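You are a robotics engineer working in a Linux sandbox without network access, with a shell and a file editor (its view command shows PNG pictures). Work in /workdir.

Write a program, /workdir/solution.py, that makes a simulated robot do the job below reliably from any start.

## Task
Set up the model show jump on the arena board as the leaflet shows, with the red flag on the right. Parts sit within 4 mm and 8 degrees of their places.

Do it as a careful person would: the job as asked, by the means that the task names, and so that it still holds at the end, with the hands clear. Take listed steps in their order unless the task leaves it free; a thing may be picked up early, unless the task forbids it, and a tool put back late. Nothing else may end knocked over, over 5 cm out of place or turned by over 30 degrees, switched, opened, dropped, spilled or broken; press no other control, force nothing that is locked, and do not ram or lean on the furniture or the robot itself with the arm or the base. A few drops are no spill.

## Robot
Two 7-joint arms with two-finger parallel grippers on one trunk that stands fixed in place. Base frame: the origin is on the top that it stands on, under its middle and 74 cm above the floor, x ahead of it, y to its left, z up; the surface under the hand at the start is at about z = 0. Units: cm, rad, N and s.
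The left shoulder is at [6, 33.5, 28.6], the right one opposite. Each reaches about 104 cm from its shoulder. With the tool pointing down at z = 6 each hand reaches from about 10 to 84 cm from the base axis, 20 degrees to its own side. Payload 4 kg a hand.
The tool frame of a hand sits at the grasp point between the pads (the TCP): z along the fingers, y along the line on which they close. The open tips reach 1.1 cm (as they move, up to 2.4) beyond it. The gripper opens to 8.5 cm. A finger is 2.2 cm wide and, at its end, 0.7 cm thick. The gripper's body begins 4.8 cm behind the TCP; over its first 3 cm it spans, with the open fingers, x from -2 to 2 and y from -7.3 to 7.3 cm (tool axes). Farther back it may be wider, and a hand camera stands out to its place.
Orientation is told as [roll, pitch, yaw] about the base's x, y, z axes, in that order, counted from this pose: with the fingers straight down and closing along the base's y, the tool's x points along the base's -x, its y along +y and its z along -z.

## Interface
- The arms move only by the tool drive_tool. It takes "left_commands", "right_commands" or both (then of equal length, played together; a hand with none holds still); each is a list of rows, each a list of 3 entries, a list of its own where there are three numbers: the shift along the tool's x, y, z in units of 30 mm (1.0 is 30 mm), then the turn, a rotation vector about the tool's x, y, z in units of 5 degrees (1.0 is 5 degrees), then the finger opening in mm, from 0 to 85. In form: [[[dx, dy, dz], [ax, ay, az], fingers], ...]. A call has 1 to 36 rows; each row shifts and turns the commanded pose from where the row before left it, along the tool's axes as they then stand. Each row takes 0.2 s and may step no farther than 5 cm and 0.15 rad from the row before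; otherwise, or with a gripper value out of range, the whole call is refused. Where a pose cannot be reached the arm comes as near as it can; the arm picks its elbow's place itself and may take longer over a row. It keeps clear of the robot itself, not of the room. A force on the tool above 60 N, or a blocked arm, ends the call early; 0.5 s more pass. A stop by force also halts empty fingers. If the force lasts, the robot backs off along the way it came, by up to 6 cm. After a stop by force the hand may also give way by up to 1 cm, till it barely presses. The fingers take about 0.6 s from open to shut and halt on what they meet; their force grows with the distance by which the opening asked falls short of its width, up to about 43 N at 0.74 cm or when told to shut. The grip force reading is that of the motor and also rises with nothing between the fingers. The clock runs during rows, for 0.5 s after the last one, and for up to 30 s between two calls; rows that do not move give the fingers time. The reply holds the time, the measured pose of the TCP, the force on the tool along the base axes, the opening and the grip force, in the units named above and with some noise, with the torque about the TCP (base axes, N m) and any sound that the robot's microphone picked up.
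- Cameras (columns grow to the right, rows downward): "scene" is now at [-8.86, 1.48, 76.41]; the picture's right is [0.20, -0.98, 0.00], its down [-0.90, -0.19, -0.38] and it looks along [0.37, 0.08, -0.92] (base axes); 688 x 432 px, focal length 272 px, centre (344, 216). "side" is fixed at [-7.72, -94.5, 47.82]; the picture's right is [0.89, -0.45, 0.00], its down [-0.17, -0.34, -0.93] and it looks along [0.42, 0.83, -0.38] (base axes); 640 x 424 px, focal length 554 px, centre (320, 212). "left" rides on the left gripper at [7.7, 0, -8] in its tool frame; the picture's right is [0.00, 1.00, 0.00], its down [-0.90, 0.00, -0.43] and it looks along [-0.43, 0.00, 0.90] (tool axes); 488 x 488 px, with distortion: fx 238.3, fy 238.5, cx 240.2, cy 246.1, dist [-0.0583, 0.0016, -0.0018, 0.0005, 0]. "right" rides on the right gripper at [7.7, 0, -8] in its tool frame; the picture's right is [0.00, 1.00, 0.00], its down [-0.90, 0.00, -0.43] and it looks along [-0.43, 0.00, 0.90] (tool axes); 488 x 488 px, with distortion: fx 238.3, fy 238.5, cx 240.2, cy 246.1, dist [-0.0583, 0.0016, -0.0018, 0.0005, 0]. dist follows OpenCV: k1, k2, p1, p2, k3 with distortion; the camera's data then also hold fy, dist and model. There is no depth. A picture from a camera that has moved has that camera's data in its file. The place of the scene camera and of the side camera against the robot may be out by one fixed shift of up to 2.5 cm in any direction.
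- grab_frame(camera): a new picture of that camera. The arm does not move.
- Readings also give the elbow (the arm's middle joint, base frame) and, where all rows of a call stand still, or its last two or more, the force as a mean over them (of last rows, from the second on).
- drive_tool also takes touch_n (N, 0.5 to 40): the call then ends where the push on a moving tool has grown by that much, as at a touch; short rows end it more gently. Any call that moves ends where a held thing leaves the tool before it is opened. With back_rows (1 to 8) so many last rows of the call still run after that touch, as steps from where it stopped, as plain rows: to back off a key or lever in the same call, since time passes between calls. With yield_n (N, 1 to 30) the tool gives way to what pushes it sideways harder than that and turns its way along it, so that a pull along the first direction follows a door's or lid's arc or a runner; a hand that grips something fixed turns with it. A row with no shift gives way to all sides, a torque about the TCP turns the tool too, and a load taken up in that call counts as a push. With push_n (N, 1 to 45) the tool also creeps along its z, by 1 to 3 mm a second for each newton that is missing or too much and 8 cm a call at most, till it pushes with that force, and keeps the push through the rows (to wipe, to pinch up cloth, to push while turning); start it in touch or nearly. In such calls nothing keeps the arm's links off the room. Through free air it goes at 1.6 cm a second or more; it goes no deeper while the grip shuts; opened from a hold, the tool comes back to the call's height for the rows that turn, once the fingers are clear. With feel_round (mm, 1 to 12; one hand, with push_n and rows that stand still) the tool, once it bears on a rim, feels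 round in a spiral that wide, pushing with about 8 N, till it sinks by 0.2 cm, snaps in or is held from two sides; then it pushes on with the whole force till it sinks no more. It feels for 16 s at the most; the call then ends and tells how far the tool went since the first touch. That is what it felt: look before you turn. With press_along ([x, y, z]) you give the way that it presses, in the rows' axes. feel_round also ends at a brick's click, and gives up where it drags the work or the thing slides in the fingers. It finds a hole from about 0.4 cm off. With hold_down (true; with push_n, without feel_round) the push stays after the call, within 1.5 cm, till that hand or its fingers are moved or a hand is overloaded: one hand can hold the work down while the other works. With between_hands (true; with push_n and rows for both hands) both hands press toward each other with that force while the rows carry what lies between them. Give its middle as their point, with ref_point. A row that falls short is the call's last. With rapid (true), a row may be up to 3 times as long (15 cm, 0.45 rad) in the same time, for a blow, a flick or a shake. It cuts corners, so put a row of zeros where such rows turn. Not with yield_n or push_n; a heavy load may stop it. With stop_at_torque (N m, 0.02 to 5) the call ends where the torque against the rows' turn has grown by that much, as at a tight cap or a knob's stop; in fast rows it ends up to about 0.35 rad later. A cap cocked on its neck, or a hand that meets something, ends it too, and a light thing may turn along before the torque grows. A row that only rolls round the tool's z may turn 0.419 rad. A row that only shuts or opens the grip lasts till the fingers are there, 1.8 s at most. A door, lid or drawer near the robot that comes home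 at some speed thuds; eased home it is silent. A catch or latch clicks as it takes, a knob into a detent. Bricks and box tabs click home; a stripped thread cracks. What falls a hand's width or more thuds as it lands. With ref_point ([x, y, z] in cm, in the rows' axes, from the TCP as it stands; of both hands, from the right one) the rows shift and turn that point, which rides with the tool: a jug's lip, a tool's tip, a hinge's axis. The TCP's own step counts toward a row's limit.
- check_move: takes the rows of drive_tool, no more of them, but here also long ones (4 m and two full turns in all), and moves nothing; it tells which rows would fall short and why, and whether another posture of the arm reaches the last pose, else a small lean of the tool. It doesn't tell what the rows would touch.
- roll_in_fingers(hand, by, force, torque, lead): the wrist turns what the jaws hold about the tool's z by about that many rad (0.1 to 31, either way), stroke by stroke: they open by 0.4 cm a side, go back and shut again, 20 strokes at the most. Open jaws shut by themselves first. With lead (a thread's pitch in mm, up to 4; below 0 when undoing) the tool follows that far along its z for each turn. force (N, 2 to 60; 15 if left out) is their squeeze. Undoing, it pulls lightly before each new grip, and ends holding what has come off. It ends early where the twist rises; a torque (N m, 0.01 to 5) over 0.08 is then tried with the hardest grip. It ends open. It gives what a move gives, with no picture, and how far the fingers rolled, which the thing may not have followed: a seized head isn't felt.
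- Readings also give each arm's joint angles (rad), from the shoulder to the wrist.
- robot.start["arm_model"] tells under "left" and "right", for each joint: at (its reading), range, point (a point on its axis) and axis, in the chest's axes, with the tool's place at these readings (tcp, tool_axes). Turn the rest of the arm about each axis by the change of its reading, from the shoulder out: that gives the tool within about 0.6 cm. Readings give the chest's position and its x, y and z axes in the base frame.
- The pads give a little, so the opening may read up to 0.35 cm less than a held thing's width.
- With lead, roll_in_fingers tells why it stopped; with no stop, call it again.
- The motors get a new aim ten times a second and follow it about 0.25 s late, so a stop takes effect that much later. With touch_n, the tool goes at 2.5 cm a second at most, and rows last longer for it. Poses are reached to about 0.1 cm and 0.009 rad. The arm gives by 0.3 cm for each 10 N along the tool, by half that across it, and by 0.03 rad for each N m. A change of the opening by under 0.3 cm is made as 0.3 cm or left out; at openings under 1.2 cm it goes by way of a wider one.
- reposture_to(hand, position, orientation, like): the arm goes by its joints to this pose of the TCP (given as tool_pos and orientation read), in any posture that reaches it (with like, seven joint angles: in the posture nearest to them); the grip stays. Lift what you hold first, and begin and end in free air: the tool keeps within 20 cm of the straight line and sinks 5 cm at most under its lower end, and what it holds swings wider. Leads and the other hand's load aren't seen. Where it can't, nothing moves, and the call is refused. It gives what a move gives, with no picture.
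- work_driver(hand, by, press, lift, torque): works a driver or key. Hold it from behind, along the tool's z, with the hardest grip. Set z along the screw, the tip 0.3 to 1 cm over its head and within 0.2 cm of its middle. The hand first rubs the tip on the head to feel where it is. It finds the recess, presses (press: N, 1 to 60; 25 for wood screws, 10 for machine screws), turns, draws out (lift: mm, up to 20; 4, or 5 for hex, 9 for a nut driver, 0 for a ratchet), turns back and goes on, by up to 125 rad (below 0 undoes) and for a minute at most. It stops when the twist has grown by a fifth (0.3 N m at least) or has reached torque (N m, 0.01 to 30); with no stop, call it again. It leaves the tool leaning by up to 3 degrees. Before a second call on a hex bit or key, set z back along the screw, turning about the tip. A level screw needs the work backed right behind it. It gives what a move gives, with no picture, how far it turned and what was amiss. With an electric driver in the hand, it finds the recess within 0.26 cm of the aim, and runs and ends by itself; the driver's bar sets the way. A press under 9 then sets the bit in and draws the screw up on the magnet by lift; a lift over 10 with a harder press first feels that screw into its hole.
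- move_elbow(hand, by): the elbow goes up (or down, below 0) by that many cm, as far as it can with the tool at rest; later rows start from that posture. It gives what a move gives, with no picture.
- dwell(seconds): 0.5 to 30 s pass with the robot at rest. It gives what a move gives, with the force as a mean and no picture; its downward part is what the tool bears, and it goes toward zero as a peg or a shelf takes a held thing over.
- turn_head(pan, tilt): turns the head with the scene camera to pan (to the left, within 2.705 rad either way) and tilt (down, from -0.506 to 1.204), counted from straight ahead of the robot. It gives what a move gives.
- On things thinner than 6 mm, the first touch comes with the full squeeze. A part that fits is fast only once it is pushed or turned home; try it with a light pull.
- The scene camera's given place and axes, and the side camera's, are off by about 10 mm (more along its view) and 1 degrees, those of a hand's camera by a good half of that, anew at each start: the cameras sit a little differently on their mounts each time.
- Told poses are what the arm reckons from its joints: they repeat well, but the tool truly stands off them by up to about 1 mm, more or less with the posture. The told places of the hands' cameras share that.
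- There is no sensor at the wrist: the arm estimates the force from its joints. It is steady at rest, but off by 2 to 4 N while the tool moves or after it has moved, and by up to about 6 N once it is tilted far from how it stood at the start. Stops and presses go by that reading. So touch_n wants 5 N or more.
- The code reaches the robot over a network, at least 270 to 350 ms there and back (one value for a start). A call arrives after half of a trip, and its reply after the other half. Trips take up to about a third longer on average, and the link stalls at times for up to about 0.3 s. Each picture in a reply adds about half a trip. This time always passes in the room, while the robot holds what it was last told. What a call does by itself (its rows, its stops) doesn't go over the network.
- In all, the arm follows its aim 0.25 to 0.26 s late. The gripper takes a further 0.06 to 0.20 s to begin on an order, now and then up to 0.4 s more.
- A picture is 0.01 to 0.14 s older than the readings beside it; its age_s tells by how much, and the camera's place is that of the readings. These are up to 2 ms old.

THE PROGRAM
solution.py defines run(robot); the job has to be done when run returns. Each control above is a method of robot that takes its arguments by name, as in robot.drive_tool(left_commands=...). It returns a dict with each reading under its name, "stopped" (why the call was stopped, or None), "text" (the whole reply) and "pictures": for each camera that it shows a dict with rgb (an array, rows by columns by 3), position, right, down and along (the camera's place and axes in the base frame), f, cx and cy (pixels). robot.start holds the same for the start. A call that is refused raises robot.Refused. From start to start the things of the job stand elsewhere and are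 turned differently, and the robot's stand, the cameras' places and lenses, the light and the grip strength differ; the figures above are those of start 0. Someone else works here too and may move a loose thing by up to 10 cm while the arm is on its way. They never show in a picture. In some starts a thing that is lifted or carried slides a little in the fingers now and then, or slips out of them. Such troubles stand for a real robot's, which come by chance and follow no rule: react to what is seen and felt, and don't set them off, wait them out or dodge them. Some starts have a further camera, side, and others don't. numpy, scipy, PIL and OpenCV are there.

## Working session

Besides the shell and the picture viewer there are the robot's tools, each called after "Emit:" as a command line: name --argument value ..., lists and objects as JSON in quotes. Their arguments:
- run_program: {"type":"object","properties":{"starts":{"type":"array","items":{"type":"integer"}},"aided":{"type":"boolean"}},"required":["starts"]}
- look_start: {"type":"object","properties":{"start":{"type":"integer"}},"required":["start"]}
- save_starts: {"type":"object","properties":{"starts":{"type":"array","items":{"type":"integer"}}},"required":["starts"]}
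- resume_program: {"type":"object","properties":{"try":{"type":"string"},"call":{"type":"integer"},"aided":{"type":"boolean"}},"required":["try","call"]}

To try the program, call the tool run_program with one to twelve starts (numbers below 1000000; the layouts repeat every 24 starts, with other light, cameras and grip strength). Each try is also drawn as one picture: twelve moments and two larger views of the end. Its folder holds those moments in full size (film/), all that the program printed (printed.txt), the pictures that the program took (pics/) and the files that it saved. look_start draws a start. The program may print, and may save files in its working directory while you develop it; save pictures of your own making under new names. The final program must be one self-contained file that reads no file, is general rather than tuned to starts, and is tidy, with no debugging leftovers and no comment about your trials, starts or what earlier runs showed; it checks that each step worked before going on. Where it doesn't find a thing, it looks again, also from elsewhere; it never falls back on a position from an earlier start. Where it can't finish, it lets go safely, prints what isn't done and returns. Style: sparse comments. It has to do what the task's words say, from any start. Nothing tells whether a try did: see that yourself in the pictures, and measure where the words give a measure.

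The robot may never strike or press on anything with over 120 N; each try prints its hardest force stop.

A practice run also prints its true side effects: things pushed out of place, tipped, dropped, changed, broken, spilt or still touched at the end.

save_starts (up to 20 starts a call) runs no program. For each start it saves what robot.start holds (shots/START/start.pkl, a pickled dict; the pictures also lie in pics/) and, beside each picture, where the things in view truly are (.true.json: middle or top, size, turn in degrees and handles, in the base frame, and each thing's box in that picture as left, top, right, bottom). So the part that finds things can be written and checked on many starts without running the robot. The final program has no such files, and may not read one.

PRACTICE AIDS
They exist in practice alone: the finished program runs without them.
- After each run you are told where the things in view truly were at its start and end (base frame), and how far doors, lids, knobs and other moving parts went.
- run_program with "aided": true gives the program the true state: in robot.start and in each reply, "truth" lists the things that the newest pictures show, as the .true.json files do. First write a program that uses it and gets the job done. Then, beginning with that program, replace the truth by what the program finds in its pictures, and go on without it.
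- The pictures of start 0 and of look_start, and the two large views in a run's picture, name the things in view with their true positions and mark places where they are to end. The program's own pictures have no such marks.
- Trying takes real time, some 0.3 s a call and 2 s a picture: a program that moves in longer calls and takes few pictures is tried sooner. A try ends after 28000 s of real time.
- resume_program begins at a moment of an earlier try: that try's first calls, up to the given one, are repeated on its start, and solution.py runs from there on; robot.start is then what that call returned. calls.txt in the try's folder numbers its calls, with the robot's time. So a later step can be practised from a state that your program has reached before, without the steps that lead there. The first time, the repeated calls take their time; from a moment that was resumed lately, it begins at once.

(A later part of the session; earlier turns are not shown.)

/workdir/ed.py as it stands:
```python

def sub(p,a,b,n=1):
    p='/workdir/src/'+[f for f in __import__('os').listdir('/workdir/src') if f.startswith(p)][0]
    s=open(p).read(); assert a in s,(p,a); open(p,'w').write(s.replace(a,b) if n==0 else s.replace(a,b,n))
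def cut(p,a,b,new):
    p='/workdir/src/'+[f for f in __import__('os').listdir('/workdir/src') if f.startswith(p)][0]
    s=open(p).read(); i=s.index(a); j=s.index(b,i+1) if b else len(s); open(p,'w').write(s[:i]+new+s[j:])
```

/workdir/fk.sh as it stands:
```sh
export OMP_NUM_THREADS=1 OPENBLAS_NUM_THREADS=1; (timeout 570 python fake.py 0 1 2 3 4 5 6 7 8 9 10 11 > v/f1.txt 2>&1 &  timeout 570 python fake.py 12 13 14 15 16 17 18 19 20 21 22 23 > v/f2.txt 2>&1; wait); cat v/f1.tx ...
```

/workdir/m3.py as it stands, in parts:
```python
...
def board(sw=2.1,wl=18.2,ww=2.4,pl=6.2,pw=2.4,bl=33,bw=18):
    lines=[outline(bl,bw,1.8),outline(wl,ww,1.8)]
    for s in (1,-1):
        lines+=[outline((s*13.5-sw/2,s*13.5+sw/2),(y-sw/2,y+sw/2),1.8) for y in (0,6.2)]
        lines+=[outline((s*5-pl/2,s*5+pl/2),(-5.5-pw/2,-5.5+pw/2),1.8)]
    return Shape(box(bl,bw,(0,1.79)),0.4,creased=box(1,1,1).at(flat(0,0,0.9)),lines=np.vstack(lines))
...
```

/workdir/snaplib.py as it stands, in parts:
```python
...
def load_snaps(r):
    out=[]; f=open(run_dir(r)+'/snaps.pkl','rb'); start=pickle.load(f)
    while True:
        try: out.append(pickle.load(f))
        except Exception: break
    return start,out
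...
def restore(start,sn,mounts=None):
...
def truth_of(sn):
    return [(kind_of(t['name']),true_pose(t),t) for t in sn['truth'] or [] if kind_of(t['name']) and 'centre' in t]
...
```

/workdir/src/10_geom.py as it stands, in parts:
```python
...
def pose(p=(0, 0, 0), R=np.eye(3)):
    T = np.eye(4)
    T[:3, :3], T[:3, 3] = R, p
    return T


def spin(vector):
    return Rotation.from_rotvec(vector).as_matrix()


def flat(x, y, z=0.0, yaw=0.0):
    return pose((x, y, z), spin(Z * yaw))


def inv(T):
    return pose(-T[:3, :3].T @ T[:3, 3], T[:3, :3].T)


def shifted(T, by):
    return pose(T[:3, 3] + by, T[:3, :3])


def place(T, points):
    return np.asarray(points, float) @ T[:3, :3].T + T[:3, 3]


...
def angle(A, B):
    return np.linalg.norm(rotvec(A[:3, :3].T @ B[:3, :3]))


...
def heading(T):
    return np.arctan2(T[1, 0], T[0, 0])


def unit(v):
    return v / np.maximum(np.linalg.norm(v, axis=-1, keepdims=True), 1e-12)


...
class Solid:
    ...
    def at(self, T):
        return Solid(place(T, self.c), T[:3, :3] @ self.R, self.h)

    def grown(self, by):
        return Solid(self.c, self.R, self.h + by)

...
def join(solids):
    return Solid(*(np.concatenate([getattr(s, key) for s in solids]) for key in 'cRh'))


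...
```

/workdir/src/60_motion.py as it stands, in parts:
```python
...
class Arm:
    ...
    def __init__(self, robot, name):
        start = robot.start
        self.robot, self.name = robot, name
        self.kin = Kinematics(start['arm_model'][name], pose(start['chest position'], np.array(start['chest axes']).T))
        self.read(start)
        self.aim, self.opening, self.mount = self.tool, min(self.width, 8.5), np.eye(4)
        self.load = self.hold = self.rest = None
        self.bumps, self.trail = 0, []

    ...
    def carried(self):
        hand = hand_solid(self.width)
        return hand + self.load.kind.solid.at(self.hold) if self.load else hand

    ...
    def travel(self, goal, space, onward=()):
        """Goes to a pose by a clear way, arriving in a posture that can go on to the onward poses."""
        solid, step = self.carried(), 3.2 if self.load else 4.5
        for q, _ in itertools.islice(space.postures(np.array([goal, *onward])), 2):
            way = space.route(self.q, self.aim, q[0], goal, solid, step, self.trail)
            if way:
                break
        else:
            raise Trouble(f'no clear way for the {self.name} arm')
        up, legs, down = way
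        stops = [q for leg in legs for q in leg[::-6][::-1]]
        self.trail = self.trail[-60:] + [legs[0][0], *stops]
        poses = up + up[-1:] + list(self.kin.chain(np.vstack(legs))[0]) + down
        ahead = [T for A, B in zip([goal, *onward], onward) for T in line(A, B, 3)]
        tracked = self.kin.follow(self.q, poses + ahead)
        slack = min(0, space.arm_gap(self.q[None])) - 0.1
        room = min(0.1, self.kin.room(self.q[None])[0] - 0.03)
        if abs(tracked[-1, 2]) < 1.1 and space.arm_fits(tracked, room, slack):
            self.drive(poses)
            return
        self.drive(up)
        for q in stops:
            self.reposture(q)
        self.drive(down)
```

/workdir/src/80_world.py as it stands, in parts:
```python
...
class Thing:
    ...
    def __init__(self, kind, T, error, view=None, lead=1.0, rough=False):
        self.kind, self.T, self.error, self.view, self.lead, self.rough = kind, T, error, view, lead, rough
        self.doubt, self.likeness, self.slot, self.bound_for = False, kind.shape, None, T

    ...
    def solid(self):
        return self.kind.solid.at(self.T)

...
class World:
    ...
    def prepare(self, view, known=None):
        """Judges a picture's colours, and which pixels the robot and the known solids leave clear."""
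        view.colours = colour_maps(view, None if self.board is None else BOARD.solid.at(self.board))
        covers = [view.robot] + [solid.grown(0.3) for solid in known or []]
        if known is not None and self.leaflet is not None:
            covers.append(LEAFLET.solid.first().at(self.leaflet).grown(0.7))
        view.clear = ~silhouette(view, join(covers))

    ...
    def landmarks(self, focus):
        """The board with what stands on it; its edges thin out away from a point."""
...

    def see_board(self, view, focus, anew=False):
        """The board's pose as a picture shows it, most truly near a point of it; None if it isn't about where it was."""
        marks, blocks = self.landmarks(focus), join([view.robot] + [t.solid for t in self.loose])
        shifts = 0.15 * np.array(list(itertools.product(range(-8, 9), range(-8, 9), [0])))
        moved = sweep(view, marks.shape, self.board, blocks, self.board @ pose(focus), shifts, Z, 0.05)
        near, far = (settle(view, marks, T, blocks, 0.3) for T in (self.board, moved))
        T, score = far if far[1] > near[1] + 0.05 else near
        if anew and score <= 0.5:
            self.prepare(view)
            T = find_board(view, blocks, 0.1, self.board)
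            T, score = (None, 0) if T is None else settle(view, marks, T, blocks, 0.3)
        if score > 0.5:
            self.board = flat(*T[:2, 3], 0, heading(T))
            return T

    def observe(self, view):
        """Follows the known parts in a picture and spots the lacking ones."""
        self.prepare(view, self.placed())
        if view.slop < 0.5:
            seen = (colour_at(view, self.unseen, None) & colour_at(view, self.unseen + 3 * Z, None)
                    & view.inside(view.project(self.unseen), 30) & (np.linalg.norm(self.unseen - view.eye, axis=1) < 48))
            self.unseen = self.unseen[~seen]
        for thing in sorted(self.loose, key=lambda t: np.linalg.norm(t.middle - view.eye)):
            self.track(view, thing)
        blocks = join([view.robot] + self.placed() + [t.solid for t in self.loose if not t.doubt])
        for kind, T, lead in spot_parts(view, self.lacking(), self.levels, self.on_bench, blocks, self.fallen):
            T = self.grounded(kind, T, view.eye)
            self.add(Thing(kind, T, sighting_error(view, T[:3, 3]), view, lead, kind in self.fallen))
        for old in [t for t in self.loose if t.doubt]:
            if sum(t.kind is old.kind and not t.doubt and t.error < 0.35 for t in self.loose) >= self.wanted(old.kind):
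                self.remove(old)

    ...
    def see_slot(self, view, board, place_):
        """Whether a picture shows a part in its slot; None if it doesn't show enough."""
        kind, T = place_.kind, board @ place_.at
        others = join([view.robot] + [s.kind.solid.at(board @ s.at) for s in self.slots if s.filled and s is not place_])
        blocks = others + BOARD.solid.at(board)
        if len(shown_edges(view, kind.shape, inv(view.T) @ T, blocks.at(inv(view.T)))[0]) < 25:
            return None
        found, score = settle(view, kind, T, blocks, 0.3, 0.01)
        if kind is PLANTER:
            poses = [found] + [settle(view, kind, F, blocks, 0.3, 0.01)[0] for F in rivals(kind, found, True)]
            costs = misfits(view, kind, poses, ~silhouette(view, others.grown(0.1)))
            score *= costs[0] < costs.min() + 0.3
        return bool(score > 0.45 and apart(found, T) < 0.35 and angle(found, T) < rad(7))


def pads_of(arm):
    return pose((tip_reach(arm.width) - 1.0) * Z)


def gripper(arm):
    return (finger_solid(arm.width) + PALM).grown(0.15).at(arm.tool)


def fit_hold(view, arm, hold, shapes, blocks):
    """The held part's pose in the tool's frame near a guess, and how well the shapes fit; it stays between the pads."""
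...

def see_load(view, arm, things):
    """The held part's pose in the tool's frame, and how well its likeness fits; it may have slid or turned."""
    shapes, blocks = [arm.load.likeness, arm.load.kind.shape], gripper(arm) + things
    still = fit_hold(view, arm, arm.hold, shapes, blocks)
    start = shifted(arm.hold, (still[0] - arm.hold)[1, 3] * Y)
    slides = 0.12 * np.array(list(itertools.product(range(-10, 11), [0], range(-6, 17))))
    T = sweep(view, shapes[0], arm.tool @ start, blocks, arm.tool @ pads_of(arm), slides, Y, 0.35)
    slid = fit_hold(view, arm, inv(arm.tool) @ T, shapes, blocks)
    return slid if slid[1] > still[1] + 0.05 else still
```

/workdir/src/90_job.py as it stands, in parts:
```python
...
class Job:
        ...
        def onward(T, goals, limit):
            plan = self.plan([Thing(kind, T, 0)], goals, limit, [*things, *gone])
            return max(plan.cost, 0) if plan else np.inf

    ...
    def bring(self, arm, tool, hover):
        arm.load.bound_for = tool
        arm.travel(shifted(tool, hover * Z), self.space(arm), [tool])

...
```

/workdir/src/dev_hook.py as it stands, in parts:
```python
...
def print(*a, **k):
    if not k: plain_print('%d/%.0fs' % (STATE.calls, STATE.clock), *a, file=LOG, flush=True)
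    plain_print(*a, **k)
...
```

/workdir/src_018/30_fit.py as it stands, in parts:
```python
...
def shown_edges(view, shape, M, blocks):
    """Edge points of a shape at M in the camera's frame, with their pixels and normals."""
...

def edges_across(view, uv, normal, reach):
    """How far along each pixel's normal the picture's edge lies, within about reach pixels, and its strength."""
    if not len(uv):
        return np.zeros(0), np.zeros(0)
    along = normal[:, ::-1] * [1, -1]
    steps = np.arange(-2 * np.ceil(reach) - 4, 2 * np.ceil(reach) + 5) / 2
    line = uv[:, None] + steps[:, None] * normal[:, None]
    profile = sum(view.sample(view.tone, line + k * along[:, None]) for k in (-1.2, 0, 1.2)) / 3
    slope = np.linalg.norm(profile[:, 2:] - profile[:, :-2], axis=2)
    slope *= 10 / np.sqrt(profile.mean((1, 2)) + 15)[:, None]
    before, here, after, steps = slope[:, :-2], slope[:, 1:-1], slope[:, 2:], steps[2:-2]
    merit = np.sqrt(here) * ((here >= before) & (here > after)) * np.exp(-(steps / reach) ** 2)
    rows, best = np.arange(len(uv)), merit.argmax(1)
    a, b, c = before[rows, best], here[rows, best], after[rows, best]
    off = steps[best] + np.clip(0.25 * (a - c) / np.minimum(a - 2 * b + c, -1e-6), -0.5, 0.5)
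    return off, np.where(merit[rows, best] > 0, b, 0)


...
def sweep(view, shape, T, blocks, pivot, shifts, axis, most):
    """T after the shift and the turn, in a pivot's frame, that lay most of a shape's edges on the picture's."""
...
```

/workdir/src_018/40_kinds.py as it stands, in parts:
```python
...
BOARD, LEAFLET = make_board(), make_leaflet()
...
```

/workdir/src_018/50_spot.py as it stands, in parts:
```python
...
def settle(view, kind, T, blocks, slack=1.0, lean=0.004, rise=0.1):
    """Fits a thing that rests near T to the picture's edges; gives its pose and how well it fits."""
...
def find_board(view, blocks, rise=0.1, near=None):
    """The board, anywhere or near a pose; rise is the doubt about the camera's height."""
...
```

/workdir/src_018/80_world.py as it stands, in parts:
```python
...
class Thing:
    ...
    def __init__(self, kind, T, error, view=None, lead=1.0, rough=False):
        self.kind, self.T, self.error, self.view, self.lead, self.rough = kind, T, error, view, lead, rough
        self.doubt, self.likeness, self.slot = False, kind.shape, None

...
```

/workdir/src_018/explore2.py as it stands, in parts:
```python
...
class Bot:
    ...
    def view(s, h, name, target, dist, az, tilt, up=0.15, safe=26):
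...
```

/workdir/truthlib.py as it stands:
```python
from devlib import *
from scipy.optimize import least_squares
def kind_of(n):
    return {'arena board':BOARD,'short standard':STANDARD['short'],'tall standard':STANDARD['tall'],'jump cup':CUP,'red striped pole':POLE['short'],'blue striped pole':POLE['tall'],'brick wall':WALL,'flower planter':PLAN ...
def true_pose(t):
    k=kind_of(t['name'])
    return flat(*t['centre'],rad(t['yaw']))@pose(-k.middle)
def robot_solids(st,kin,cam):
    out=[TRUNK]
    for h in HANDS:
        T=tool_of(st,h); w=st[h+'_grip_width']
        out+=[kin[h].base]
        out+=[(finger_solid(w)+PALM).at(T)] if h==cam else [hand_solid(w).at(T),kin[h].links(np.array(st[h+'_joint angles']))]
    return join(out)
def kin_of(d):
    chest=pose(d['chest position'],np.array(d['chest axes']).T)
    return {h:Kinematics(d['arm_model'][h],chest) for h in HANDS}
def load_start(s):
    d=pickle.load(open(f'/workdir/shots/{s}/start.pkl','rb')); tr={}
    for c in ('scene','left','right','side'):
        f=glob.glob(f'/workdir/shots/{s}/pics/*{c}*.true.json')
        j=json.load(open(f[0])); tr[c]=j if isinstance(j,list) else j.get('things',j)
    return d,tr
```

```bash
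cd /workdir; cat > v/e1.py <<'EOF'
import sys; sys.path.insert(0,'/workdir')
from ed import *
sub('80','self.doubt, self.likeness, self.slot, self.bound_for = False, kind.shape, None, T','self.doubt, self.likeness, self.slot = False, kind.shape, None')
sub('90','        arm.load.bound_for = tool\n','')
sub('90','arm.load.bound_for','arm.bound_for')
sub('60','self.load = self.hold = self.rest = None','self.load = self.hold = self.rest = self.bound_for = None')
sub('60','''        solid, step = self.carried(), 3.2 if self.load else 4.5
''','''        solid, step = self.carried(), 3.2 if self.load else 4.5
        self.bound_for = onward[0] if onward else goal
''')
EOF
python v/e1.py; cat > s3.py <<'EOF'
import pickle,numpy as np,sys
np.set_printoptions(precision=2,suppress=True,linewidth=170)
res=pickle.load(open(sys.argv[1] if sys.argv[1:] else 'v/s2.pkl','rb')); print(len(res),'carries')
V=list(res[0][3])
for grp in ('wall','planter','standard','cup','pole','flag'):
    print(grp)
    for k in V:
        rs=[r[3][k] for r in res if grp in r[2]]; a=np.vstack(rs); a=a[~np.isnan(a[:,0])]
        e=np.hypot(a[:,0],a[:,1]); sl=np.hypot(a[:,5],a[:,6])>0.25
        print('  %-6s n %d slipped %d | err p50 %.3f p90 %.2f p99 %.2f | >0.25: %d (in slipped %d) | turn>3: %d  >6: %d | fit<.42: %d'%(k,len(a),sl.sum(),*np.percentile(e,[50,90,99]),(e>0.25).sum(),(e[sl]>0.25).sum(),(abs(a[:,2])>3).sum(),(abs(a[:,2])>6).sum(),(a[:,3]<0.42).sum()))
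for r in res:
    bad=[k for k in V if (np.hypot(r[3][k][:,0],r[3][k][:,1])>0.25).any() or (abs(r[3][k][:,2])>4).any()]
    if bad: 
        print(r[:3],'true',r[3][V[0]][-1,5:])
        for k in V: print('    ',k,' | '.join('%.2f %.2f %.0f° f%.2f%s'%(*x[:4],'J'*int(x[4])) for x in r[3][k][:5]))
EOF
python s3.py | cut -c1-170 | head -150
```

```text
505 carries
wall
  old    n 111 slipped 13 | err p50 0.078 p90 0.26 p99 0.33 | >0.25: 13 (in slipped 9) | turn>3: 6  >6: 0 | fit<.42: 0
  grav   n 111 slipped 13 | err p50 0.064 p90 0.21 p99 0.36 | >0.25: 10 (in slipped 9) | turn>3: 4  >6: 0 | fit<.42: 0
  anch   n 111 slipped 13 | err p50 0.068 p90 0.27 p99 0.38 | >0.25: 13 (in slipped 9) | turn>3: 1  >6: 0 | fit<.42: 0
  anch8  n 111 slipped 13 | err p50 0.072 p90 0.22 p99 0.39 | >0.25: 10 (in slipped 5) | turn>3: 6  >6: 0 | fit<.42: 2
planter
  old    n 337 slipped 22 | err p50 0.080 p90 0.16 p99 2.07 | >0.25: 8 (in slipped 8) | turn>3: 0  >6: 0 | fit<.42: 8
  grav   n 337 slipped 22 | err p50 0.079 p90 0.16 p99 2.07 | >0.25: 10 (in slipped 8) | turn>3: 0  >6: 0 | fit<.42: 8
  anch   n 337 slipped 22 | err p50 0.081 p90 0.15 p99 2.07 | >0.25: 10 (in slipped 8) | turn>3: 0  >6: 0 | fit<.42: 8
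  anch8  n 337 slipped 22 | err p50 0.081 p90 0.15 p99 2.07 | >0.25: 10 (in slipped 8) | turn>3: 0  >6: 0 | fit<.42: 8
standard
  old    n 384 slipped 20 | err p50 0.069 p90 0.14 p99 0.35 | >0.25: 9 (in slipped 9) | turn>3: 0  >6: 0 | fit<.42: 0
  grav   n 384 slipped 20 | err p50 0.069 p90 0.13 p99 0.21 | >0.25: 1 (in slipped 1) | turn>3: 0  >6: 0 | fit<.42: 0
  anch   n 384 slipped 20 | err p50 0.066 p90 0.13 p99 0.19 | >0.25: 1 (in slipped 1) | turn>3: 0  >6: 0 | fit<.42: 0
  anch8  n 384 slipped 20 | err p50 0.066 p90 0.13 p99 0.19 | >0.25: 1 (in slipped 1) | turn>3: 0  >6: 0 | fit<.42: 0
cup
  old    n 412 slipped 11 | err p50 0.079 p90 0.18 p99 0.52 | >0.25: 16 (in slipped 4) | turn>3: 0  >6: 0 | fit<.42: 2
  grav   n 412 slipped 11 | err p50 0.077 p90 0.18 p99 0.27 | >0.25: 8 (in slipped 5) | turn>3: 0  >6: 0 | fit<.42: 2
  anch   n 412 slipped 11 | err p50 0.072 p90 0.16 p99 0.29 | >0.25: 12 (in slipped 10) | turn>3: 0  >6: 0 | fit<.42: 2
  anch8  n 412 slipped 11 | err p50 0.072 p90 0.16 p99 0.29 | >0.25: 12 (in slipped 10) | turn>3: 0  >6: 0 | fit<.42: 2
pole
  old    n 181 slipped 0 | err p50 0.054 p90 0.11 p99 0.16 | >0.25: 0 (in slipped 0) | turn>3: 0  >6: 0 | fit<.42: 0
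  grav   n 181 slipped 0 | err p50 0.055 p90 0.11 p99 0.16 | >0.25: 0 (in slipped 0) | turn>3: 0  >6: 0 | fit<.42: 0
  anch   n 181 slipped 0 | err p50 0.056 p90 0.11 p99 0.16 | >0.25: 0 (in slipped 0) | turn>3: 0  >6: 0 | fit<.42: 1
  anch8  n 181 slipped 0 | err p50 0.056 p90 0.11 p99 0.16 | >0.25: 0 (in slipped 0) | turn>3: 0  >6: 0 | fit<.42: 1
flag
  old    n 180 slipped 9 | err p50 0.074 p90 0.18 p99 0.59 | >0.25: 8 (in slipped 1) | turn>3: 4  >6: 0 | fit<.42: 0
  grav   n 180 slipped 9 | err p50 0.075 p90 0.18 p99 0.59 | >0.25: 8 (in slipped 1) | turn>3: 4  >6: 0 | fit<.42: 0
  anch   n 180 slipped 9 | err p50 0.073 p90 0.19 p99 0.62 | >0.25: 9 (in slipped 1) | turn>3: 2  >6: 0 | fit<.42: 1
  anch8  n 180 slipped 9 | err p50 0.072 p90 0.18 p99 0.26 | >0.25: 4 (in slipped 1) | turn>3: 0  >6: 0 | fit<.42: 6
('021_start1', 74, 'cup') true [0.21 0.03]
     old -0.21 -0.05 -0° f0.78 | -0.19 -0.01 -0° f0.77 | -0.26 0.02 -0° f0.66
     grav -0.21 -0.05 -0° f0.78 | -0.19 -0.01 -0° f0.77 | -0.26 0.02 -0° f0.66
     anch -0.21 -0.05 -0° f0.78 | -0.18 -0.02 -0° f0.76 | -0.23 -0.04 -0° f0.65
     anch8 -0.21 -0.05 -0° f0.78 | -0.18 -0.02 -0° f0.76 | -0.23 -0.04 -0° f0.65
('021_start13', 102, 'white flag') true [0.06 0.01]
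     old -0.30 0.05 0° f0.68J | -0.21 0.02 0° f0.62 | -0.19 -0.02 0° f0.58
     grav -0.14 -0.17 -0° f0.69J | -0.07 -0.17 -0° f0.58 | -0.07 -0.19 -0° f0.60
     anch -0.14 -0.17 -0° f0.69J | -0.07 -0.17 -0° f0.58 | -0.06 -0.21 -0° f0.60
     anch8 -0.11 0.07 -0° f0.62 | -0.16 -0.05 -0° f0.60 | -0.07 -0.20 -0° f0.60J
('021_start19', 29, 'planter') true [-1.23  1.26]
     old 0.05 -0.07 0° f0.65 | 1.26 -1.65 0° f0.36J | 1.30 -1.66 0° f0.40J | 1.27 -1.64 0° f0.29 | 1.29 -1.68 0° f0.33
     grav 0.05 -0.07 0° f0.65 | 1.26 -1.65 0° f0.36J | 1.30 -1.66 0° f0.40J | 1.27 -1.64 0° f0.29 | 1.29 -1.68 0° f0.33
     anch 0.05 -0.07 0° f0.65 | 1.26 -1.65 0° f0.37J | 1.30 -1.66 0° f0.36J | 1.27 -1.64 0° f0.35J | 1.29 -1.68 0° f0.33
     anch8 0.05 -0.07 0° f0.65 | 1.26 -1.65 0° f0.18 | 1.30 -1.66 0° f0.19 | 1.27 -1.64 0° f0.35J | 1.29 -1.68 0° f0.33
('021_start19', 78, 'planter') true [-0.02  0.04]
     old -0.12 -0.19 -0° f0.66J | -0.10 -0.21 -0° f0.68 | -0.13 -0.11 -0° f0.65
     grav -0.03 -0.31 -1° f0.66J | -0.04 -0.28 -1° f0.64 | -0.10 -0.14 -1° f0.66
     anch -0.03 -0.31 -1° f0.66J | -0.04 -0.28 -1° f0.64 | -0.07 -0.18 -1° f0.66
     anch8 -0.03 -0.31 -1° f0.66J | -0.04 -0.28 -1° f0.64 | -0.07 -0.18 -1° f0.66
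('021_start9', 11, 'wall') true [-0.06  0.58]
     old 0.05 0.29 0° f0.57J | 0.07 0.18 1° f0.63 | 0.11 0.25 1° f0.59
     grav 0.05 0.26 -0° f0.57J | 0.06 0.16 1° f0.63 | 0.10 0.24 1° f0.59
     anch 0.05 0.26 -0° f0.57J | 0.06 0.16 1° f0.63 | 0.10 0.25 0° f0.59
     anch8 0.05 0.26 -0° f0.57J | 0.06 0.16 1° f0.63 | 0.10 0.25 0° f0.59
('023_start55', 98, 'tall standard') true [0.06 0.34]
     old -0.04 -0.32 0° f0.56
     grav -0.04 -0.32 0° f0.56
     anch -0.04 -0.32 0° f0.56
     anch8 -0.04 -0.32 0° f0.56
('023_start55', 194, 'cup') true [-0.23  0.26]
     old 0.13 -0.18 -0° f0.63J | 0.13 -0.16 -1° f0.65 | 0.08 -0.16 -1° f0.61 | 0.07 -0.17 -1° f0.64 | 0.05 -0.17 -1° f0.54
     grav 0.15 -0.21 -0° f0.56 | 0.15 -0.20 -1° f0.65 | 0.09 -0.18 -1° f0.62 | 0.08 -0.18 -1° f0.63 | 0.05 -0.18 -1° f0.55
     anch 0.15 -0.21 -0° f0.56 | 0.17 -0.19 -0° f0.61 | 0.13 -0.21 -0° f0.61 | 0.14 -0.27 -0° f0.62 | 0.13 -0.26 -0° f0.51
     anch8 0.15 -0.21 -0° f0.56 | 0.17 -0.19 -0° f0.61 | 0.13 -0.21 -0° f0.61 | 0.14 -0.27 -0° f0.62 | 0.13 -0.26 -0° f0.51
('023_start58', 157, 'cup') true [ 0.26 -0.09]
     old -0.29 0.10 -0° f0.68
     grav -0.29 0.10 -0° f0.68
     anch -0.29 0.10 -0° f0.68
     anch8 -0.29 0.10 -0° f0.68
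('023_start58', 192, 'cup') true [-0.26 -0.03]
     old 0.26 0.07 -0° f0.67
     grav 0.26 0.07 -0° f0.67
     anch 0.26 0.07 -0° f0.67
     anch8 0.26 0.07 -0° f0.67
('024_start59', 175, 'red flag') true [0.02 0.01]
     old -0.18 -0.20 0° f0.79J | -0.15 -0.13 0° f0.80 | -0.15 -0.11 0° f0.84
     grav -0.32 -0.00 -1° f0.78J | -0.26 0.03 -1° f0.79 | -0.23 0.00 -0° f0.82
     anch -0.32 -0.00 -1° f0.78J | -0.26 0.03 -1° f0.79 | -0.25 0.04 -1° f0.82
     anch8 -0.32 -0.00 -1° f0.78J | -0.26 0.03 -1° f0.79 | -0.25 0.04 -1° f0.82
('024_start65', 11, 'wall') true [-0.05  0.03]
     old -0.08 0.21 -1° f0.59J | -0.10 0.27 -1° f0.60 | 0.02 0.22 -2° f0.54
     grav -0.04 -0.00 0° f0.49 | -0.06 0.05 0° f0.48 | 0.04 -0.03 0° f0.66
     anch -0.04 -0.00 0° f0.49 | -0.06 0.04 0° f0.48 | 0.08 -0.03 0° f0.65
     anch8 -0.04 -0.00 0° f0.49 | -0.06 0.04 0° f0.48 | 0.08 -0.03 0° f0.65
('028_start103', 134, 'cup') true [-0.02 -0.  ]
     old -0.29 0.48 -2° f0.80J | -0.30 0.43 -2° f0.79 | -0.26 0.45 -2° f0.81 | -0.26 0.47 -2° f0.81 | -0.27 0.46 -2° f0.81
     grav 0.11 0.01 0° f0.83J | 0.09 -0.03 0° f0.87 | 0.12 0.01 1° f0.86 | 0.12 0.04 1° f0.86 | 0.10 0.05 1° f0.84
     anch 0.11 0.01 0° f0.83J | 0.09 -0.03 0° f0.87 | 0.12 0.01 0° f0.88 | 0.11 0.05 1° f0.85 | 0.09 0.06 1° f0.84
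     anch8 0.11 0.01 0° f0.83J | 0.09 -0.03 0° f0.87 | 0.12 0.01 0° f0.88 | 0.11 0.05 1° f0.85 | 0.09 0.06 1° f0.84
('028_start104', 11, 'wall') true [ 0.01 -0.11]
     old 0.01 0.02 0° f0.53 | 0.01 -0.05 0° f0.54 | -0.01 -0.26 1° f0.63J | 0.03 -0.27 1° f0.58 | -0.02 -0.18 -1° f0.68J
     grav 0.01 0.02 0° f0.53 | 0.01 -0.05 0° f0.54 | 0.03 -0.07 0° f0.53 | 0.03 -0.24 1° f0.57J | 0.01 -0.06 0° f0.71J
     anch 0.01 0.02 0° f0.53 | 0.01 -0.05 0° f0.54 | -0.01 -0.27 1° f0.62J | 0.03 -0.27 1° f0.58 | 0.00 -0.10 -0° f0.69
     anch8 0.01 0.02 0° f0.53 | 0.01 -0.05 0° f0.54 | -0.01 -0.27 1° f0.62J | 0.03 -0.27 1° f0.58 | 0.00 -0.10 -0° f0.69
('028_start116', 23, 'wall') true [-0.05 -0.01]
     old -0.07 -0.02 0° f0.58J | 0.04 0.09 1° f0.63 | -0.01 0.03 1° f0.63
     grav -0.00 0.31 0° f0.58J | 0.03 0.04 0° f0.62J | -0.03 -0.02 0° f0.61
     anch -0.00 0.31 0° f0.58J | 0.03 0.04 0° f0.62J | -0.03 -0.02 0° f0.61
     anch8 -0.00 0.31 0° f0.58J | 0.10 0.39 1° f0.56 | 0.04 0.31 1° f0.58
('028_start118', 13, 'wall') true [0.94 1.95]
     old 0.24 -0.14 1° f0.57J | 0.23 -0.14 4° f0.57J | 0.31 -0.09 4° f0.56 | 0.29 -0.12 4° f0.60 | 0.27 -0.19 4° f0.59
     grav 0.24 -0.14 1° f0.57J | 0.13 -0.23 2° f0.45 | 0.25 -0.26 3° f0.55J | 0.24 -0.22 3° f0.59 | 0.23 -0.30 3° f0.58
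     anch 0.24 -0.14 1° f0.57J | 0.13 -0.23 2° f0.45 | 0.24 -0.29 3° f0.54J | 0.23 -0.24 3° f0.58 | 0.18 -0.35 3° f0.54
     anch8 -0.77 -1.86 0° f0.39J | 0.14 0.06 3° f0.56J | 0.25 0.09 3° f0.63 | 0.26 -0.05 4° f0.60 | 0.18 0.02 3° f0.64
('028_start118', 62, 'cup') true [-0.26  0.09]
     old 0.20 -0.00 0° f0.69 | 0.24 -0.01 0° f0.68 | 0.23 -0.10 0° f0.63
     grav 0.20 -0.00 0° f0.69 | 0.24 -0.01 0° f0.68 | 0.23 -0.10 0° f0.63
     anch 0.20 -0.00 0° f0.69 | 0.24 -0.01 0° f0.67 | 0.23 -0.10 0° f0.63
     anch8 0.20 -0.00 0° f0.69 | 0.24 -0.01 0° f0.67 | 0.23 -0.10 0° f0.63
('028_start118', 74, 'cup') true [-0.22  0.13]
     old 0.24 0.12 -0° f0.78 | 0.26 0.06 0° f0.74 | 0.23 0.04 0° f0.76 | 0.29 0.08 0° f0.76 | 0.24 0.05 0° f0.71
     grav 0.24 0.12 -0° f0.78 | 0.26 0.06 0° f0.74 | 0.23 0.04 0° f0.76 | 0.29 0.08 0° f0.76 | 0.24 0.05 0° f0.71
     anch 0.24 0.12 -0° f0.78 | 0.28 0.04 0° f0.75 | 0.25 0.01 0° f0.75 | 0.32 0.05 0° f0.76 | 0.30 -0.04 -0° f0.71
     anch8 0.24 0.12 -0° f0.78 | 0.28 0.04 0° f0.75 | 0.25 0.01 0° f0.75 | 0.32 0.05 0° f0.76 | 0.30 -0.04 -0° f0.71
('030_start1011', 11, 'wall') true [ 0.03 -0.05]
     old 0.11 0.24 2° f0.51J | 0.11 0.18 1° f0.59 | 0.07 0.15 1° f0.64
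     grav 0.01 -0.05 -1° f0.49J | 0.02 -0.08 -1° f0.56 | -0.01 -0.04 -0° f0.68
     anch 0.01 -0.05 -1° f0.49J | 0.02 -0.08 -1° f0.56 | -0.01 -0.06 -0° f0.66
     anch8 -0.03 0.09 0° f0.42 | 0.06 0.05 -0° f0.60 | 0.02 0.02 0° f0.67
('030_start1014', 56, 'short standard') true [0.12 1.21]
     old 0.21 -0.50 -2° f0.85J | 0.11 -0.48 -1° f0.92 | 0.10 -0.38 -1° f0.92 | 0.11 -0.31 -1° f0.91 | 0.02 -0.34 -1° f0.89
     grav 0.01 0.01 0° f0.92J | -0.09 -0.06 -0° f0.95 | -0.05 -0.05 -0° f0.95 | 0.01 -0.03 -0° f0.93 | -0.08 -0.11 -0° f0.92
     anch 0.01 0.01 0° f0.92J | -0.09 -0.06 -0° f0.95 | -0.07 -0.02 -0° f0.95 | -0.02 0.01 0° f0.93 | -0.10 -0.06 -0° f0.92
     anch8 0.01 0.01 0° f0.92J | -0.09 -0.06 -0° f0.95 | -0.07 -0.02 -0° f0.95 | -0.02 0.01 0° f0.93 | -0.10 -0.06 -0° f0.92
('030_start1021', 118, 'white flag') true [0.11 0.15]
     old -0.48 0.37 3° f0.52J | -0.50 0.33 3° f0.52 | -0.45 0.37 3° f0.42 | -0.38 0.21 3° f0.48J | -0.43 0.21 3° f0.49
     grav -0.48 0.37 3° f0.52J | -0.50 0.33 3° f0.52 | -0.45 0.37 3° f0.42 | -0.38 0.21 3° f0.48J | -0.43 0.20 3° f0.49
     anch -0.48 0.37 3° f0.52J | -0.50 0.33 3° f0.52 | -0.47 0.40 3° f0.41 | -0.45 0.38 3° f0.43 | -0.60 0.29 3° f0.49J
     anch8 -0.06 -0.19 0° f0.32 | -0.11 -0.24 0° f0.33 | -0.07 -0.17 0° f0.36J | -0.04 -0.17 0° f0.40J | -0.12 -0.16 0° f0.33J
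('030_start1023', 69, 'short standard') true [-0.02  1.32]
     old 0.19 -0.33 -1° f0.90J | 0.17 -0.23 -1° f0.89 | 0.09 -0.25 -1° f0.89
     grav 0.08 -0.08 -0° f0.95J | 0.04 -0.05 -0° f0.92 | 0.01 -0.11 -1° f0.89
     anch 0.08 -0.08 -0° f0.95J | 0.04 -0.05 -0° f0.92 | 0.01 -0.10 -0° f0.89
     anch8 0.08 -0.08 -0° f0.95J | 0.04 -0.05 -0° f0.92 | 0.01 -0.10 -0° f0.89
```

```bash
cd /workdir; cat > v/e1.py <<'EOF'
import sys; sys.path.insert(0,'/workdir')
from ed import *
cut('80','def see_load(',None,'''def see_load(view, arm, things):
    """The held part's pose in the tool's frame, and how well its likeness fits.

    It may have sagged; any other slide or turn needs much better evidence.
    """
    shapes, blocks = [arm.load.likeness, arm.load.kind.shape], gripper(arm) + things
    best = fit_hold(view, arm, arm.hold, shapes, blocks)
    start = arm.tool @ shifted(arm.hold, (best[0] - arm.hold)[1, 3] * Y)
    sags = np.outer(np.arange(-0.8, 2.5, 0.06), unit(-arm.tool[2, :3] * [1, 0, 1]))
    slides = 0.12 * np.array(list(itertools.product(range(-10, 11), [0], range(-6, 17))))
    for shifts, turn, margin in ((sags, 0, 0.05), (slides, 0.35, 0.17)):
        T = sweep(view, shapes[0], start, blocks, arm.tool @ pads_of(arm), shifts, Y, turn)
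        moved = fit_hold(view, arm, inv(arm.tool) @ T, shapes, blocks)
        best = moved if moved[1] > best[1] + margin else best
    return best
''')
EOF
python v/e1.py; export OMP_NUM_THREADS=1; python rp.py; cat > b2.py <<'EOF'
"""see_board scores: true prior against displaced priors"""
from snaplib import *
from multiprocessing import Pool
def do(d):
    start,sn=load_snaps(d); out=[]; rng=np.random.default_rng(0)
    for i,s in enumerate(sn):
        if s['cam']=='scene' or s['where'][-1]!='sight_slot' or rng.random()<0.5: continue
        job,arm,v=restore(start,s); w=job.world
        goal=min((x for x in w.slots if not x.filled and x.kind is arm.load.kind),key=lambda x:np.linalg.norm((w.board@x.at-arm.tool@arm.hold)[:2,3]))
        v.robot+=goal.kind.solid.at(arm.tool@arm.hold).grown(0.15); focus=goal.at[:3,3]+goal.entry*Z
        marks,blocks=w.landmarks(focus),join([v.robot]+[t.solid for t in w.loose])
        T,score=settle(v,marks,w.board,blocks,0.3)
        n=len(shown_edges(v,marks.shape,inv(v.T)@T,blocks.at(inv(v.T)))[0])
        tb=[t[1] for t in truth_of(s) if t[0] is BOARD]
        err=place(T,focus)-place(w.board,focus)
        wrong=[]
        for k in range(2):
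            B=shifted(w.board,spin(Z*rng.uniform(0,6.3))@X*rng.uniform(2,10)); wrong.append(settle(v,marks,B,blocks,0.3)[1])
        out.append((d[5:],i,goal.kind.name,score,n,*err,np.degrees(angle(T,w.board)),*wrong))
    return out
if __name__=='__main__':
    ds=sorted(glob.glob('runs/028_*')+glob.glob('runs/030_*'))
    with Pool(2) as p: res=[x for r in p.map(do,ds,1) for x in r]
    pickle.dump(res,open('v/b2.pkl','wb'))
    a=np.array([r[3:] for r in res]); print(len(a))
    print('score pct',np.percentile(a[:,0],[0,1,5,25,50]),'count pct',np.percentile(a[:,1],[0,1,5,25,50]))
    print('wrong pct',np.percentile(a[:,-2:],[50,90,99,100]),'move pct',np.percentile(np.hypot(a[:,2],a[:,3]),[50,90,99,100]))
    for r in sorted(res,key=lambda r:r[3])[:12]+sorted(res,key=lambda r:r[4])[:8]+sorted(res,key=lambda r:-np.hypot(r[5],r[6]))[:8]: print(r[:3],np.round(r[3:],2))
EOF
timeout 550 python b2.py
```

```text
029_start1021 79 grip fit 0.58 [-0.03  0.09 -0.  ] [ 0.1  0.2 -0.1]
   80 fit 0.54 [-0.04 -0.    0.02] [ 0.1 -0.3 -0.2]  still 0.54 [-0.04 -0.    0.02] [ 0.1 -0.3 -0.2]
   81 fit 0.52 [-0.03  0.    0.01] [ 0.1 -0.5 -0.2]  still 0.52 [-0.03  0.    0.01] [ 0.1 -0.5 -0.2]
   82 fit 0.61 [-0.03  0.    0.02] [ 0.1 -0.7 -0.2]  still 0.61 [-0.03  0.    0.02] [ 0.1 -0.7 -0.2]
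029_start1021 104 grip fit 0.47 [-0.01  0.09  0.01] [ 0.   0.1 -0. ]
   105 fit 0.66 [-0.03 -0.01  0.51] [-0.  -0.5  0.1]  still 0.23 [0.03 0.04 0.03] [0. 0. 0.]
   106 fit 0.67 [-0.04 -0.01  0.53] [-0.1 -0.8  0.1]  still 0.67 [-0.04 -0.01  0.53] [-0.1 -0.8  0.1]
   107 fit 0.63 [-0.05 -0.01  0.55] [-0.2 -0.7  0.2]  still 0.63 [-0.05 -0.01  0.55] [-0.2 -0.7  0.2]
029_start1014 71 grip fit 0.82 [-0.05  0.09 -0.02] [0.  0.2 0. ]
   72 fit 0.59 [-0.02  0.01  0.05] [-0.1  0.3  0.1]  still 0.59 [-0.02  0.01  0.05] [-0.1  0.3  0.1]
   74 fit 0.54 [-0.04  0.01  0.07] [-0.1  0.4  0.2]  still 0.54 [-0.04  0.01  0.07] [-0.1  0.4  0.2]
   76 fit 0.54 [-0.04  0.01  0.08] [-0.2  0.4  0.3]  still 0.54 [-0.04  0.01  0.08] [-0.2  0.4  0.3]
   77 fit 0.60 [-0.05 -0.01  0.08] [-0.3  0.4  0.4]  still 0.60 [-0.05 -0.01  0.08] [-0.3  0.4  0.4]
   78 fit 0.54 [-0.07  0.01  0.11] [-0.3  0.5  0.4]  still 0.54 [-0.07  0.01  0.11] [-0.3  0.5  0.4]
   79 fit 0.60 [-0.07  0.    0.12] [-0.3  0.5  0.4]  still 0.60 [-0.07  0.    0.12] [-0.3  0.5  0.4]
   81 fit 0.56 [-0.08  0.01  0.13] [-0.3  0.7  0.4]  still 0.56 [-0.08  0.01  0.13] [-0.3  0.7  0.4]
506
score pct [0.437 0.5   0.598 0.723 0.785] count pct [ 27.    31.05  47.25  74.   103.  ]
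wrong pct [0.107 0.229 0.394 0.667] move pct [0.033 0.093 0.169 0.285]
('028_start118', 14, 'wall') [ 0.44 88.    0.   -0.17 -0.04  0.65  0.5   0.12]
('028_start103', 57, 'short standard') [ 0.45 45.   -0.   -0.01 -0.07  0.03  0.2   0.05]
('030_start1026', 23, 'planter') [ 0.48 96.   -0.02  0.01 -0.04  0.05  0.03  0.01]
('030_start1026', 48, 'planter') [ 0.48 96.   -0.01 -0.01 -0.02  0.07  0.    0.05]
('030_start1026', 39, 'planter') [ 0.5  94.   -0.02  0.   -0.04  0.05  0.16  0.09]
('030_start1026', 56, 'planter') [ 0.5  74.    0.01 -0.   -0.03  0.1   0.12  0.01]
('030_start1026', 63, 'planter') [ 0.52 98.   -0.01  0.06 -0.03  0.1   0.08  0.03]
('028_start108', 32, 'planter') [ 0.52 57.   -0.02 -0.01  0.02  0.11  0.28  0.21]
('030_start1026', 21, 'planter') [ 0.52 97.   -0.    0.01 -0.03  0.09  0.02  0.27]
('028_start96', 33, 'planter') [ 0.53 78.   -0.01 -0.04  0.04  0.03  0.13  0.02]
('028_start103', 83, 'cup') [  0.54 122.     0.04  -0.03  -0.01   0.1    0.14   0.04]
('030_start1026', 136, 'red pole') [ 0.54 49.    0.02  0.01  0.02  0.04  0.1   0.05]
('028_start116', 44, 'planter') [ 0.78 27.    0.22 -0.04  0.04  0.62  0.13  0.11]
('030_start1026', 73, 'planter') [ 0.63 27.   -0.01  0.04  0.01  0.02  0.14  0.08]
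('028_start116', 43, 'planter') [ 0.8  28.   -0.02 -0.07  0.04  0.03  0.1   0.04]
('030_start1014', 42, 'planter') [ 0.78 29.   -0.02  0.01  0.03  0.03  0.06  0.39]
('030_start1023', 60, 'planter') [ 0.76 29.    0.05  0.07  0.    0.3   0.02  0.1 ]
('028_start104', 32, 'planter') [ 0.63 31.    0.03 -0.03  0.01  0.02  0.1   0.51]
('028_start100', 31, 'planter') [ 0.77 32.    0.04  0.01  0.01  0.13  0.13  0.5 ]
('028_start96', 45, 'planter') [ 0.84 32.    0.01  0.01  0.07  0.02  0.22  0.14]
('028_start118', 110, 'red flag') [  0.87 193.     0.21   0.19   0.04   0.66   0.19   0.11]
('028_start116', 44, 'planter') [ 0.78 27.    0.22 -0.04  0.04  0.62  0.13  0.11]
('028_start118', 75, 'cup') [  0.79 242.     0.04  -0.2    0.02   0.7    0.13   0.13]
('028_start118', 56, 'tall standard') [  0.89 135.     0.1   -0.16  -0.01   0.14   0.09   0.15]
('028_start118', 14, 'wall') [ 0.44 88.    0.   -0.17 -0.04  0.65  0.5   0.12]
('030_start1026', 71, 'planter') [ 0.75 89.   -0.15 -0.07  0.01  0.07  0.29  0.11]
('028_start104', 108, 'white flag') [  0.78 175.    -0.16  -0.03   0.05   0.19   0.13   0.08]
('028_start118', 118, 'white flag') [  0.77 185.     0.14   0.05   0.01   0.36   0.15   0.17]
```

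```bash
cd /workdir; cat > v/e1.py <<'EOF'
import sys; sys.path.insert(0,'/workdir')
from ed import *
cut('80','    def see_board(','    def observe(','''    def see_board(self, view, focus, anew=False):
        """The board's pose as a picture shows it, most truly near a point of it; None if it doesn't show there."""
        marks, blocks = self.landmarks(focus), join([view.robot] + [t.solid for t in self.loose])
        shifts = 0.15 * np.array(list(itertools.product(range(-8, 9), range(-8, 9), [0])))
        moved = sweep(view, marks.shape, self.board, blocks, self.board @ pose(focus), shifts, Z, 0.05)
        fits = [settle(view, marks, T, blocks, 0.3) for T in (self.board, moved)]
        if anew and max(score for _, score in fits) < 0.5:
            self.prepare(view)
            T = find_board(view, blocks, 0.1, self.board)
            fits += [] if T is None else [settle(view, marks, T, blocks, 0.3)]
        T, score = max(fits, key=lambda fit: fit[1] + 0.07 * (fit is fits[0]))
        if score > (0.36 if T is fits[0][0] else 0.5) and edge_count(view, marks.shape, T, blocks) >= 15:
            self.board = flat(*T[:2, 3], 0, heading(T))
            return T

''')
sub('80','if len(shown_edges(view, kind.shape, inv(view.T) @ T, blocks.at(inv(view.T)))[0]) < 25:','if edge_count(view, kind.shape, T, blocks) < 25:')
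sub('30','''def edges_across(''','''def edge_count(view, shape, T, blocks):
    return len(shown_edges(view, shape, inv(view.T) @ T, blocks.at(inv(view.T)))[0])


def edges_across(''')
EOF
python v/e1.py; grep -n "shown_edges" src/[0-9]*.py; export OMP_NUM_THREADS=1; sh fk.sh | cut -c1-260
```

```text
src/30_fit.py:131:def shown_edges(view, shape, M, blocks):
src/30_fit.py:145:    return len(shown_edges(view, shape, inv(view.T) @ T, blocks.at(inv(view.T)))[0])
src/30_fit.py:168:    p, uv, normal = shown_edges(view, shape, M, blocks)
src/30_fit.py:181:    points, _, normal = shown_edges(view, shape, inv(view.T) @ T, blocks.at(inv(view.T)))
0 done sim 520 cpu 7 room 0.13 rest [  1. -59.] wall:l0 plan:r0* plan:r0* stan:l0* stan:l0 stan:l0 stan:l0 cup:l0 cup:r0* cup:r0 cup:r12 pole:r0 pole:r0 flag:r0 flag:r0
1 done sim 438 cpu 7 room 0.12 rest [  1. -59.] wall:r0 plan:r0 plan:r0 stan:l0 stan:l0 stan:l0 stan:l0 cup:l0 cup:l0* cup:l0 cup:l12 pole:l0 pole:l0 flag:l0 flag:l0
2 done sim 509 cpu 16 room 0.11 rest [ 30. -24.] wall:l0 plan:r0 plan:r12 stan:l0 stan:l45(c3.3) stan:l0 stan:l12 cup:l0* cup:l0 cup:l12* cup>STAGE:l24(c6.3)[8s] cup:l37 pole:l0 pole:l0 flag:l0 flag:l12
3 done sim 467 cpu 8 room 0.12 rest [  1. -59.] wall:l0 plan:l0 plan:r0 stan:l0* stan:l12 stan:l0 stan:l24 cup:l0 cup:l0 cup:r0 cup:r37 pole:l12 pole:l0 flag:l0 flag:l12*
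4 done sim 466 cpu 8 room 0.10 rest [  1. -59.] wall:l12 plan:r0 plan:r0 stan:l0 stan:l0 stan:l0 stan:l0 cup:l0* cup:l0 cup:l0 cup:l24(c3.7)* pole:l0 pole:l0* flag:l0 flag:l0
5 done sim 475 cpu 10 room 0.12 rest [  1. -59.] wall:l0 plan:l0 plan:l12 stan:l0 stan:l0 stan:l0 stan:l0 cup:l0 cup:l0 cup:l12 cup:l0 pole:l24 pole:l12 flag:r0* flag>STAGE:r37(c5.1) flag:l0
6 done sim 504 cpu 8 room 0.10 rest [  1. -59.] wall:l0 plan:l0 plan:r24* stan:l0 stan:l0 stan:l0 stan:l0 cup:l0 cup:l0* cup:r0 cup:r12 pole:l12 pole:l12 flag:r0* flag:r12
7 done sim 488 cpu 10 room 0.11 rest [  1. -59.] wall:l0 plan:r0 plan:r24 stan:l0 stan:l0 stan:l0 stan:l0 cup:l0 cup:r0 cup:r0 cup:r12 pole:l24(c3.1) pole:l12 flag:l0 flag:l0
8 done sim 471 cpu 7 room 0.10 rest [  1. -59.] wall:r0 plan:r0 plan:r0 stan:l0* stan:l0 stan:l0 stan:l0 cup:l0 cup:r0 cup:r0 cup:r0 pole:l12 pole:l12 flag:r0* flag:l0*
9 done sim 454 cpu 7 room 0.10 rest [  1. -59.] wall:r0 plan:r0 plan:l0 stan:l0 stan:l0 stan:l0 stan:l0 cup:r0 cup:r0 cup:l12 cup:r37(c3.1) pole:r0 pole:r0 flag:r12 flag:r0
10 done sim 458 cpu 7 room 0.10 rest [  1. -59.] wall:l0 plan:r0* plan:r0 stan:l0 stan:l0 stan:l0 stan:l0 cup:l0* cup:l0 cup:l0 cup:l12 pole:l0 pole:l0 flag:l0 flag:l0*
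11 done sim 476 cpu 8 room 0.11 rest [  1. -59.] wall:l0 plan:l0 plan:l0 stan:l0 stan:l0 stan:l0 stan:l0* cup:l0 cup:l0 cup:l0 cup:r0* pole:r24(c3.1) pole:l12* flag:l0 flag:r0
12 done sim 491 cpu 12 room 0.13 rest [  1. -59.] wall:l24 plan:l0* plan:l24 stan:l0* stan:l0 stan:l0 stan:l0 cup:l0* cup:r0* cup:r0 cup:r0 pole:l12 pole:l0 flag:r0 flag:r0
13 done sim 444 cpu 10 room 0.11 rest [  1. -59.] wall:r24 plan:r12 plan:r12 stan:r0 stan:r0 stan:r0 stan:r0 cup:r0 cup:r0 cup:r24 cup:r37(c3.7)* pole:r0 pole:r0 flag:r0 flag:r0
14 done sim 501 cpu 15 room 0.10 rest [  1. -59.] wall:l12 plan:l0 plan>STAGE:r24(c4.3) plan:l0 stan:l0 stan:l0 stan:l0 stan:l12 cup:l0* cup:l0 cup:l12 cup:l12(c4.0)* pole:l12 pole:l12 flag:l0* flag:l0
15 done sim 467 cpu 14 room 0.11 rest [ 30. -24.] flag>STAGE:r37(c3.3) wall:l0 plan:l12 plan:r0* stan:l0 stan:l0 stan:l0 stan:l0 cup:l0 cup:l0 cup:r0 cup:r12 pole:l0 pole:l0 flag:l0 flag:l37(c4.1)
16 done sim 514 cpu 15 room 0.11 rest [  1. -59.] wall:r12 plan:r0 plan:l0 stan:l0 stan:l0 stan:l0 stan:l0 cup:l0 cup:l0 cup:r0 cup:r0 pole:r12 pole:l12 flag:r0* flag>STAGE:r45(c6.8) flag:l0*
17 done sim 420 cpu 8 room 0.11 rest [  1. -59.] wall:l0 plan:l0 plan:l12(c3.0) stan:l0 stan:l0 stan:l0 stan:l0 cup:l0* cup:l0 cup:l0 cup:l0 pole:l12 pole:l0* flag:l0 flag:l0
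18 done sim 522 cpu 25 room 0.09 rest [  1. -59.] wall:l0 plan:r0 plan:r0 stan:l0 stan:l37(c4.9)* stan:l0 stan:l24 cup:l0 cup:l0 cup:r0* cup>STAGE:r12(c4.7)[16s] cup:r24 pole:l12* pole:l0 flag:l0 flag:l24*
19 done sim 485 cpu 8 room 0.10 rest [  1. -59.] wall:r0 plan:r0 plan:r12 stan:l0 stan:l12 stan:l0* stan:l24* cup:l0* cup:l0 cup:l12 cup:l37 pole:l0* pole:l0* flag:r12* flag:r0
20 done sim 461 cpu 17 room 0.10 rest [  1. -59.] wall:r0 plan:r0 plan:r0 stan:l0 stan:l12 stan:l0 stan:l12 cup:l0 cup:l0 cup:l12 cup>STAGE:l0(c4.1)[9s] cup:l24 pole:l0 pole:l12 flag:l12 flag:l0
21 done sim 545 cpu 9 room 0.11 rest [  1. -59.] wall:l0 plan:l0 plan:r0 stan:l0 stan:l0* stan:l0* stan:l0 cup:l0* cup:r0* cup:r0 cup:l12 pole:r12 pole:r12 flag:r0 flag:r0
22 done sim 473 cpu 11 room 0.11 rest [  1. -59.] wall:l12 plan:r0 plan:r0 stan:l0 stan:l12 stan:l0 stan:l0 cup:l0 cup:l0 cup:l12 cup:r0 pole:l12 pole:l12 flag:r0 flag:l12
23 done sim 469 cpu 9 room 0.13 rest [ 30. -24.] wall:l0* plan:l0 plan:r24(c3.2)* stan:l0 stan:l0 stan:l0 stan:l12* cup:l0 cup:l0 cup:l0 cup:l24 pole:l0 pole:l0 flag:l0 flag:l12*
```

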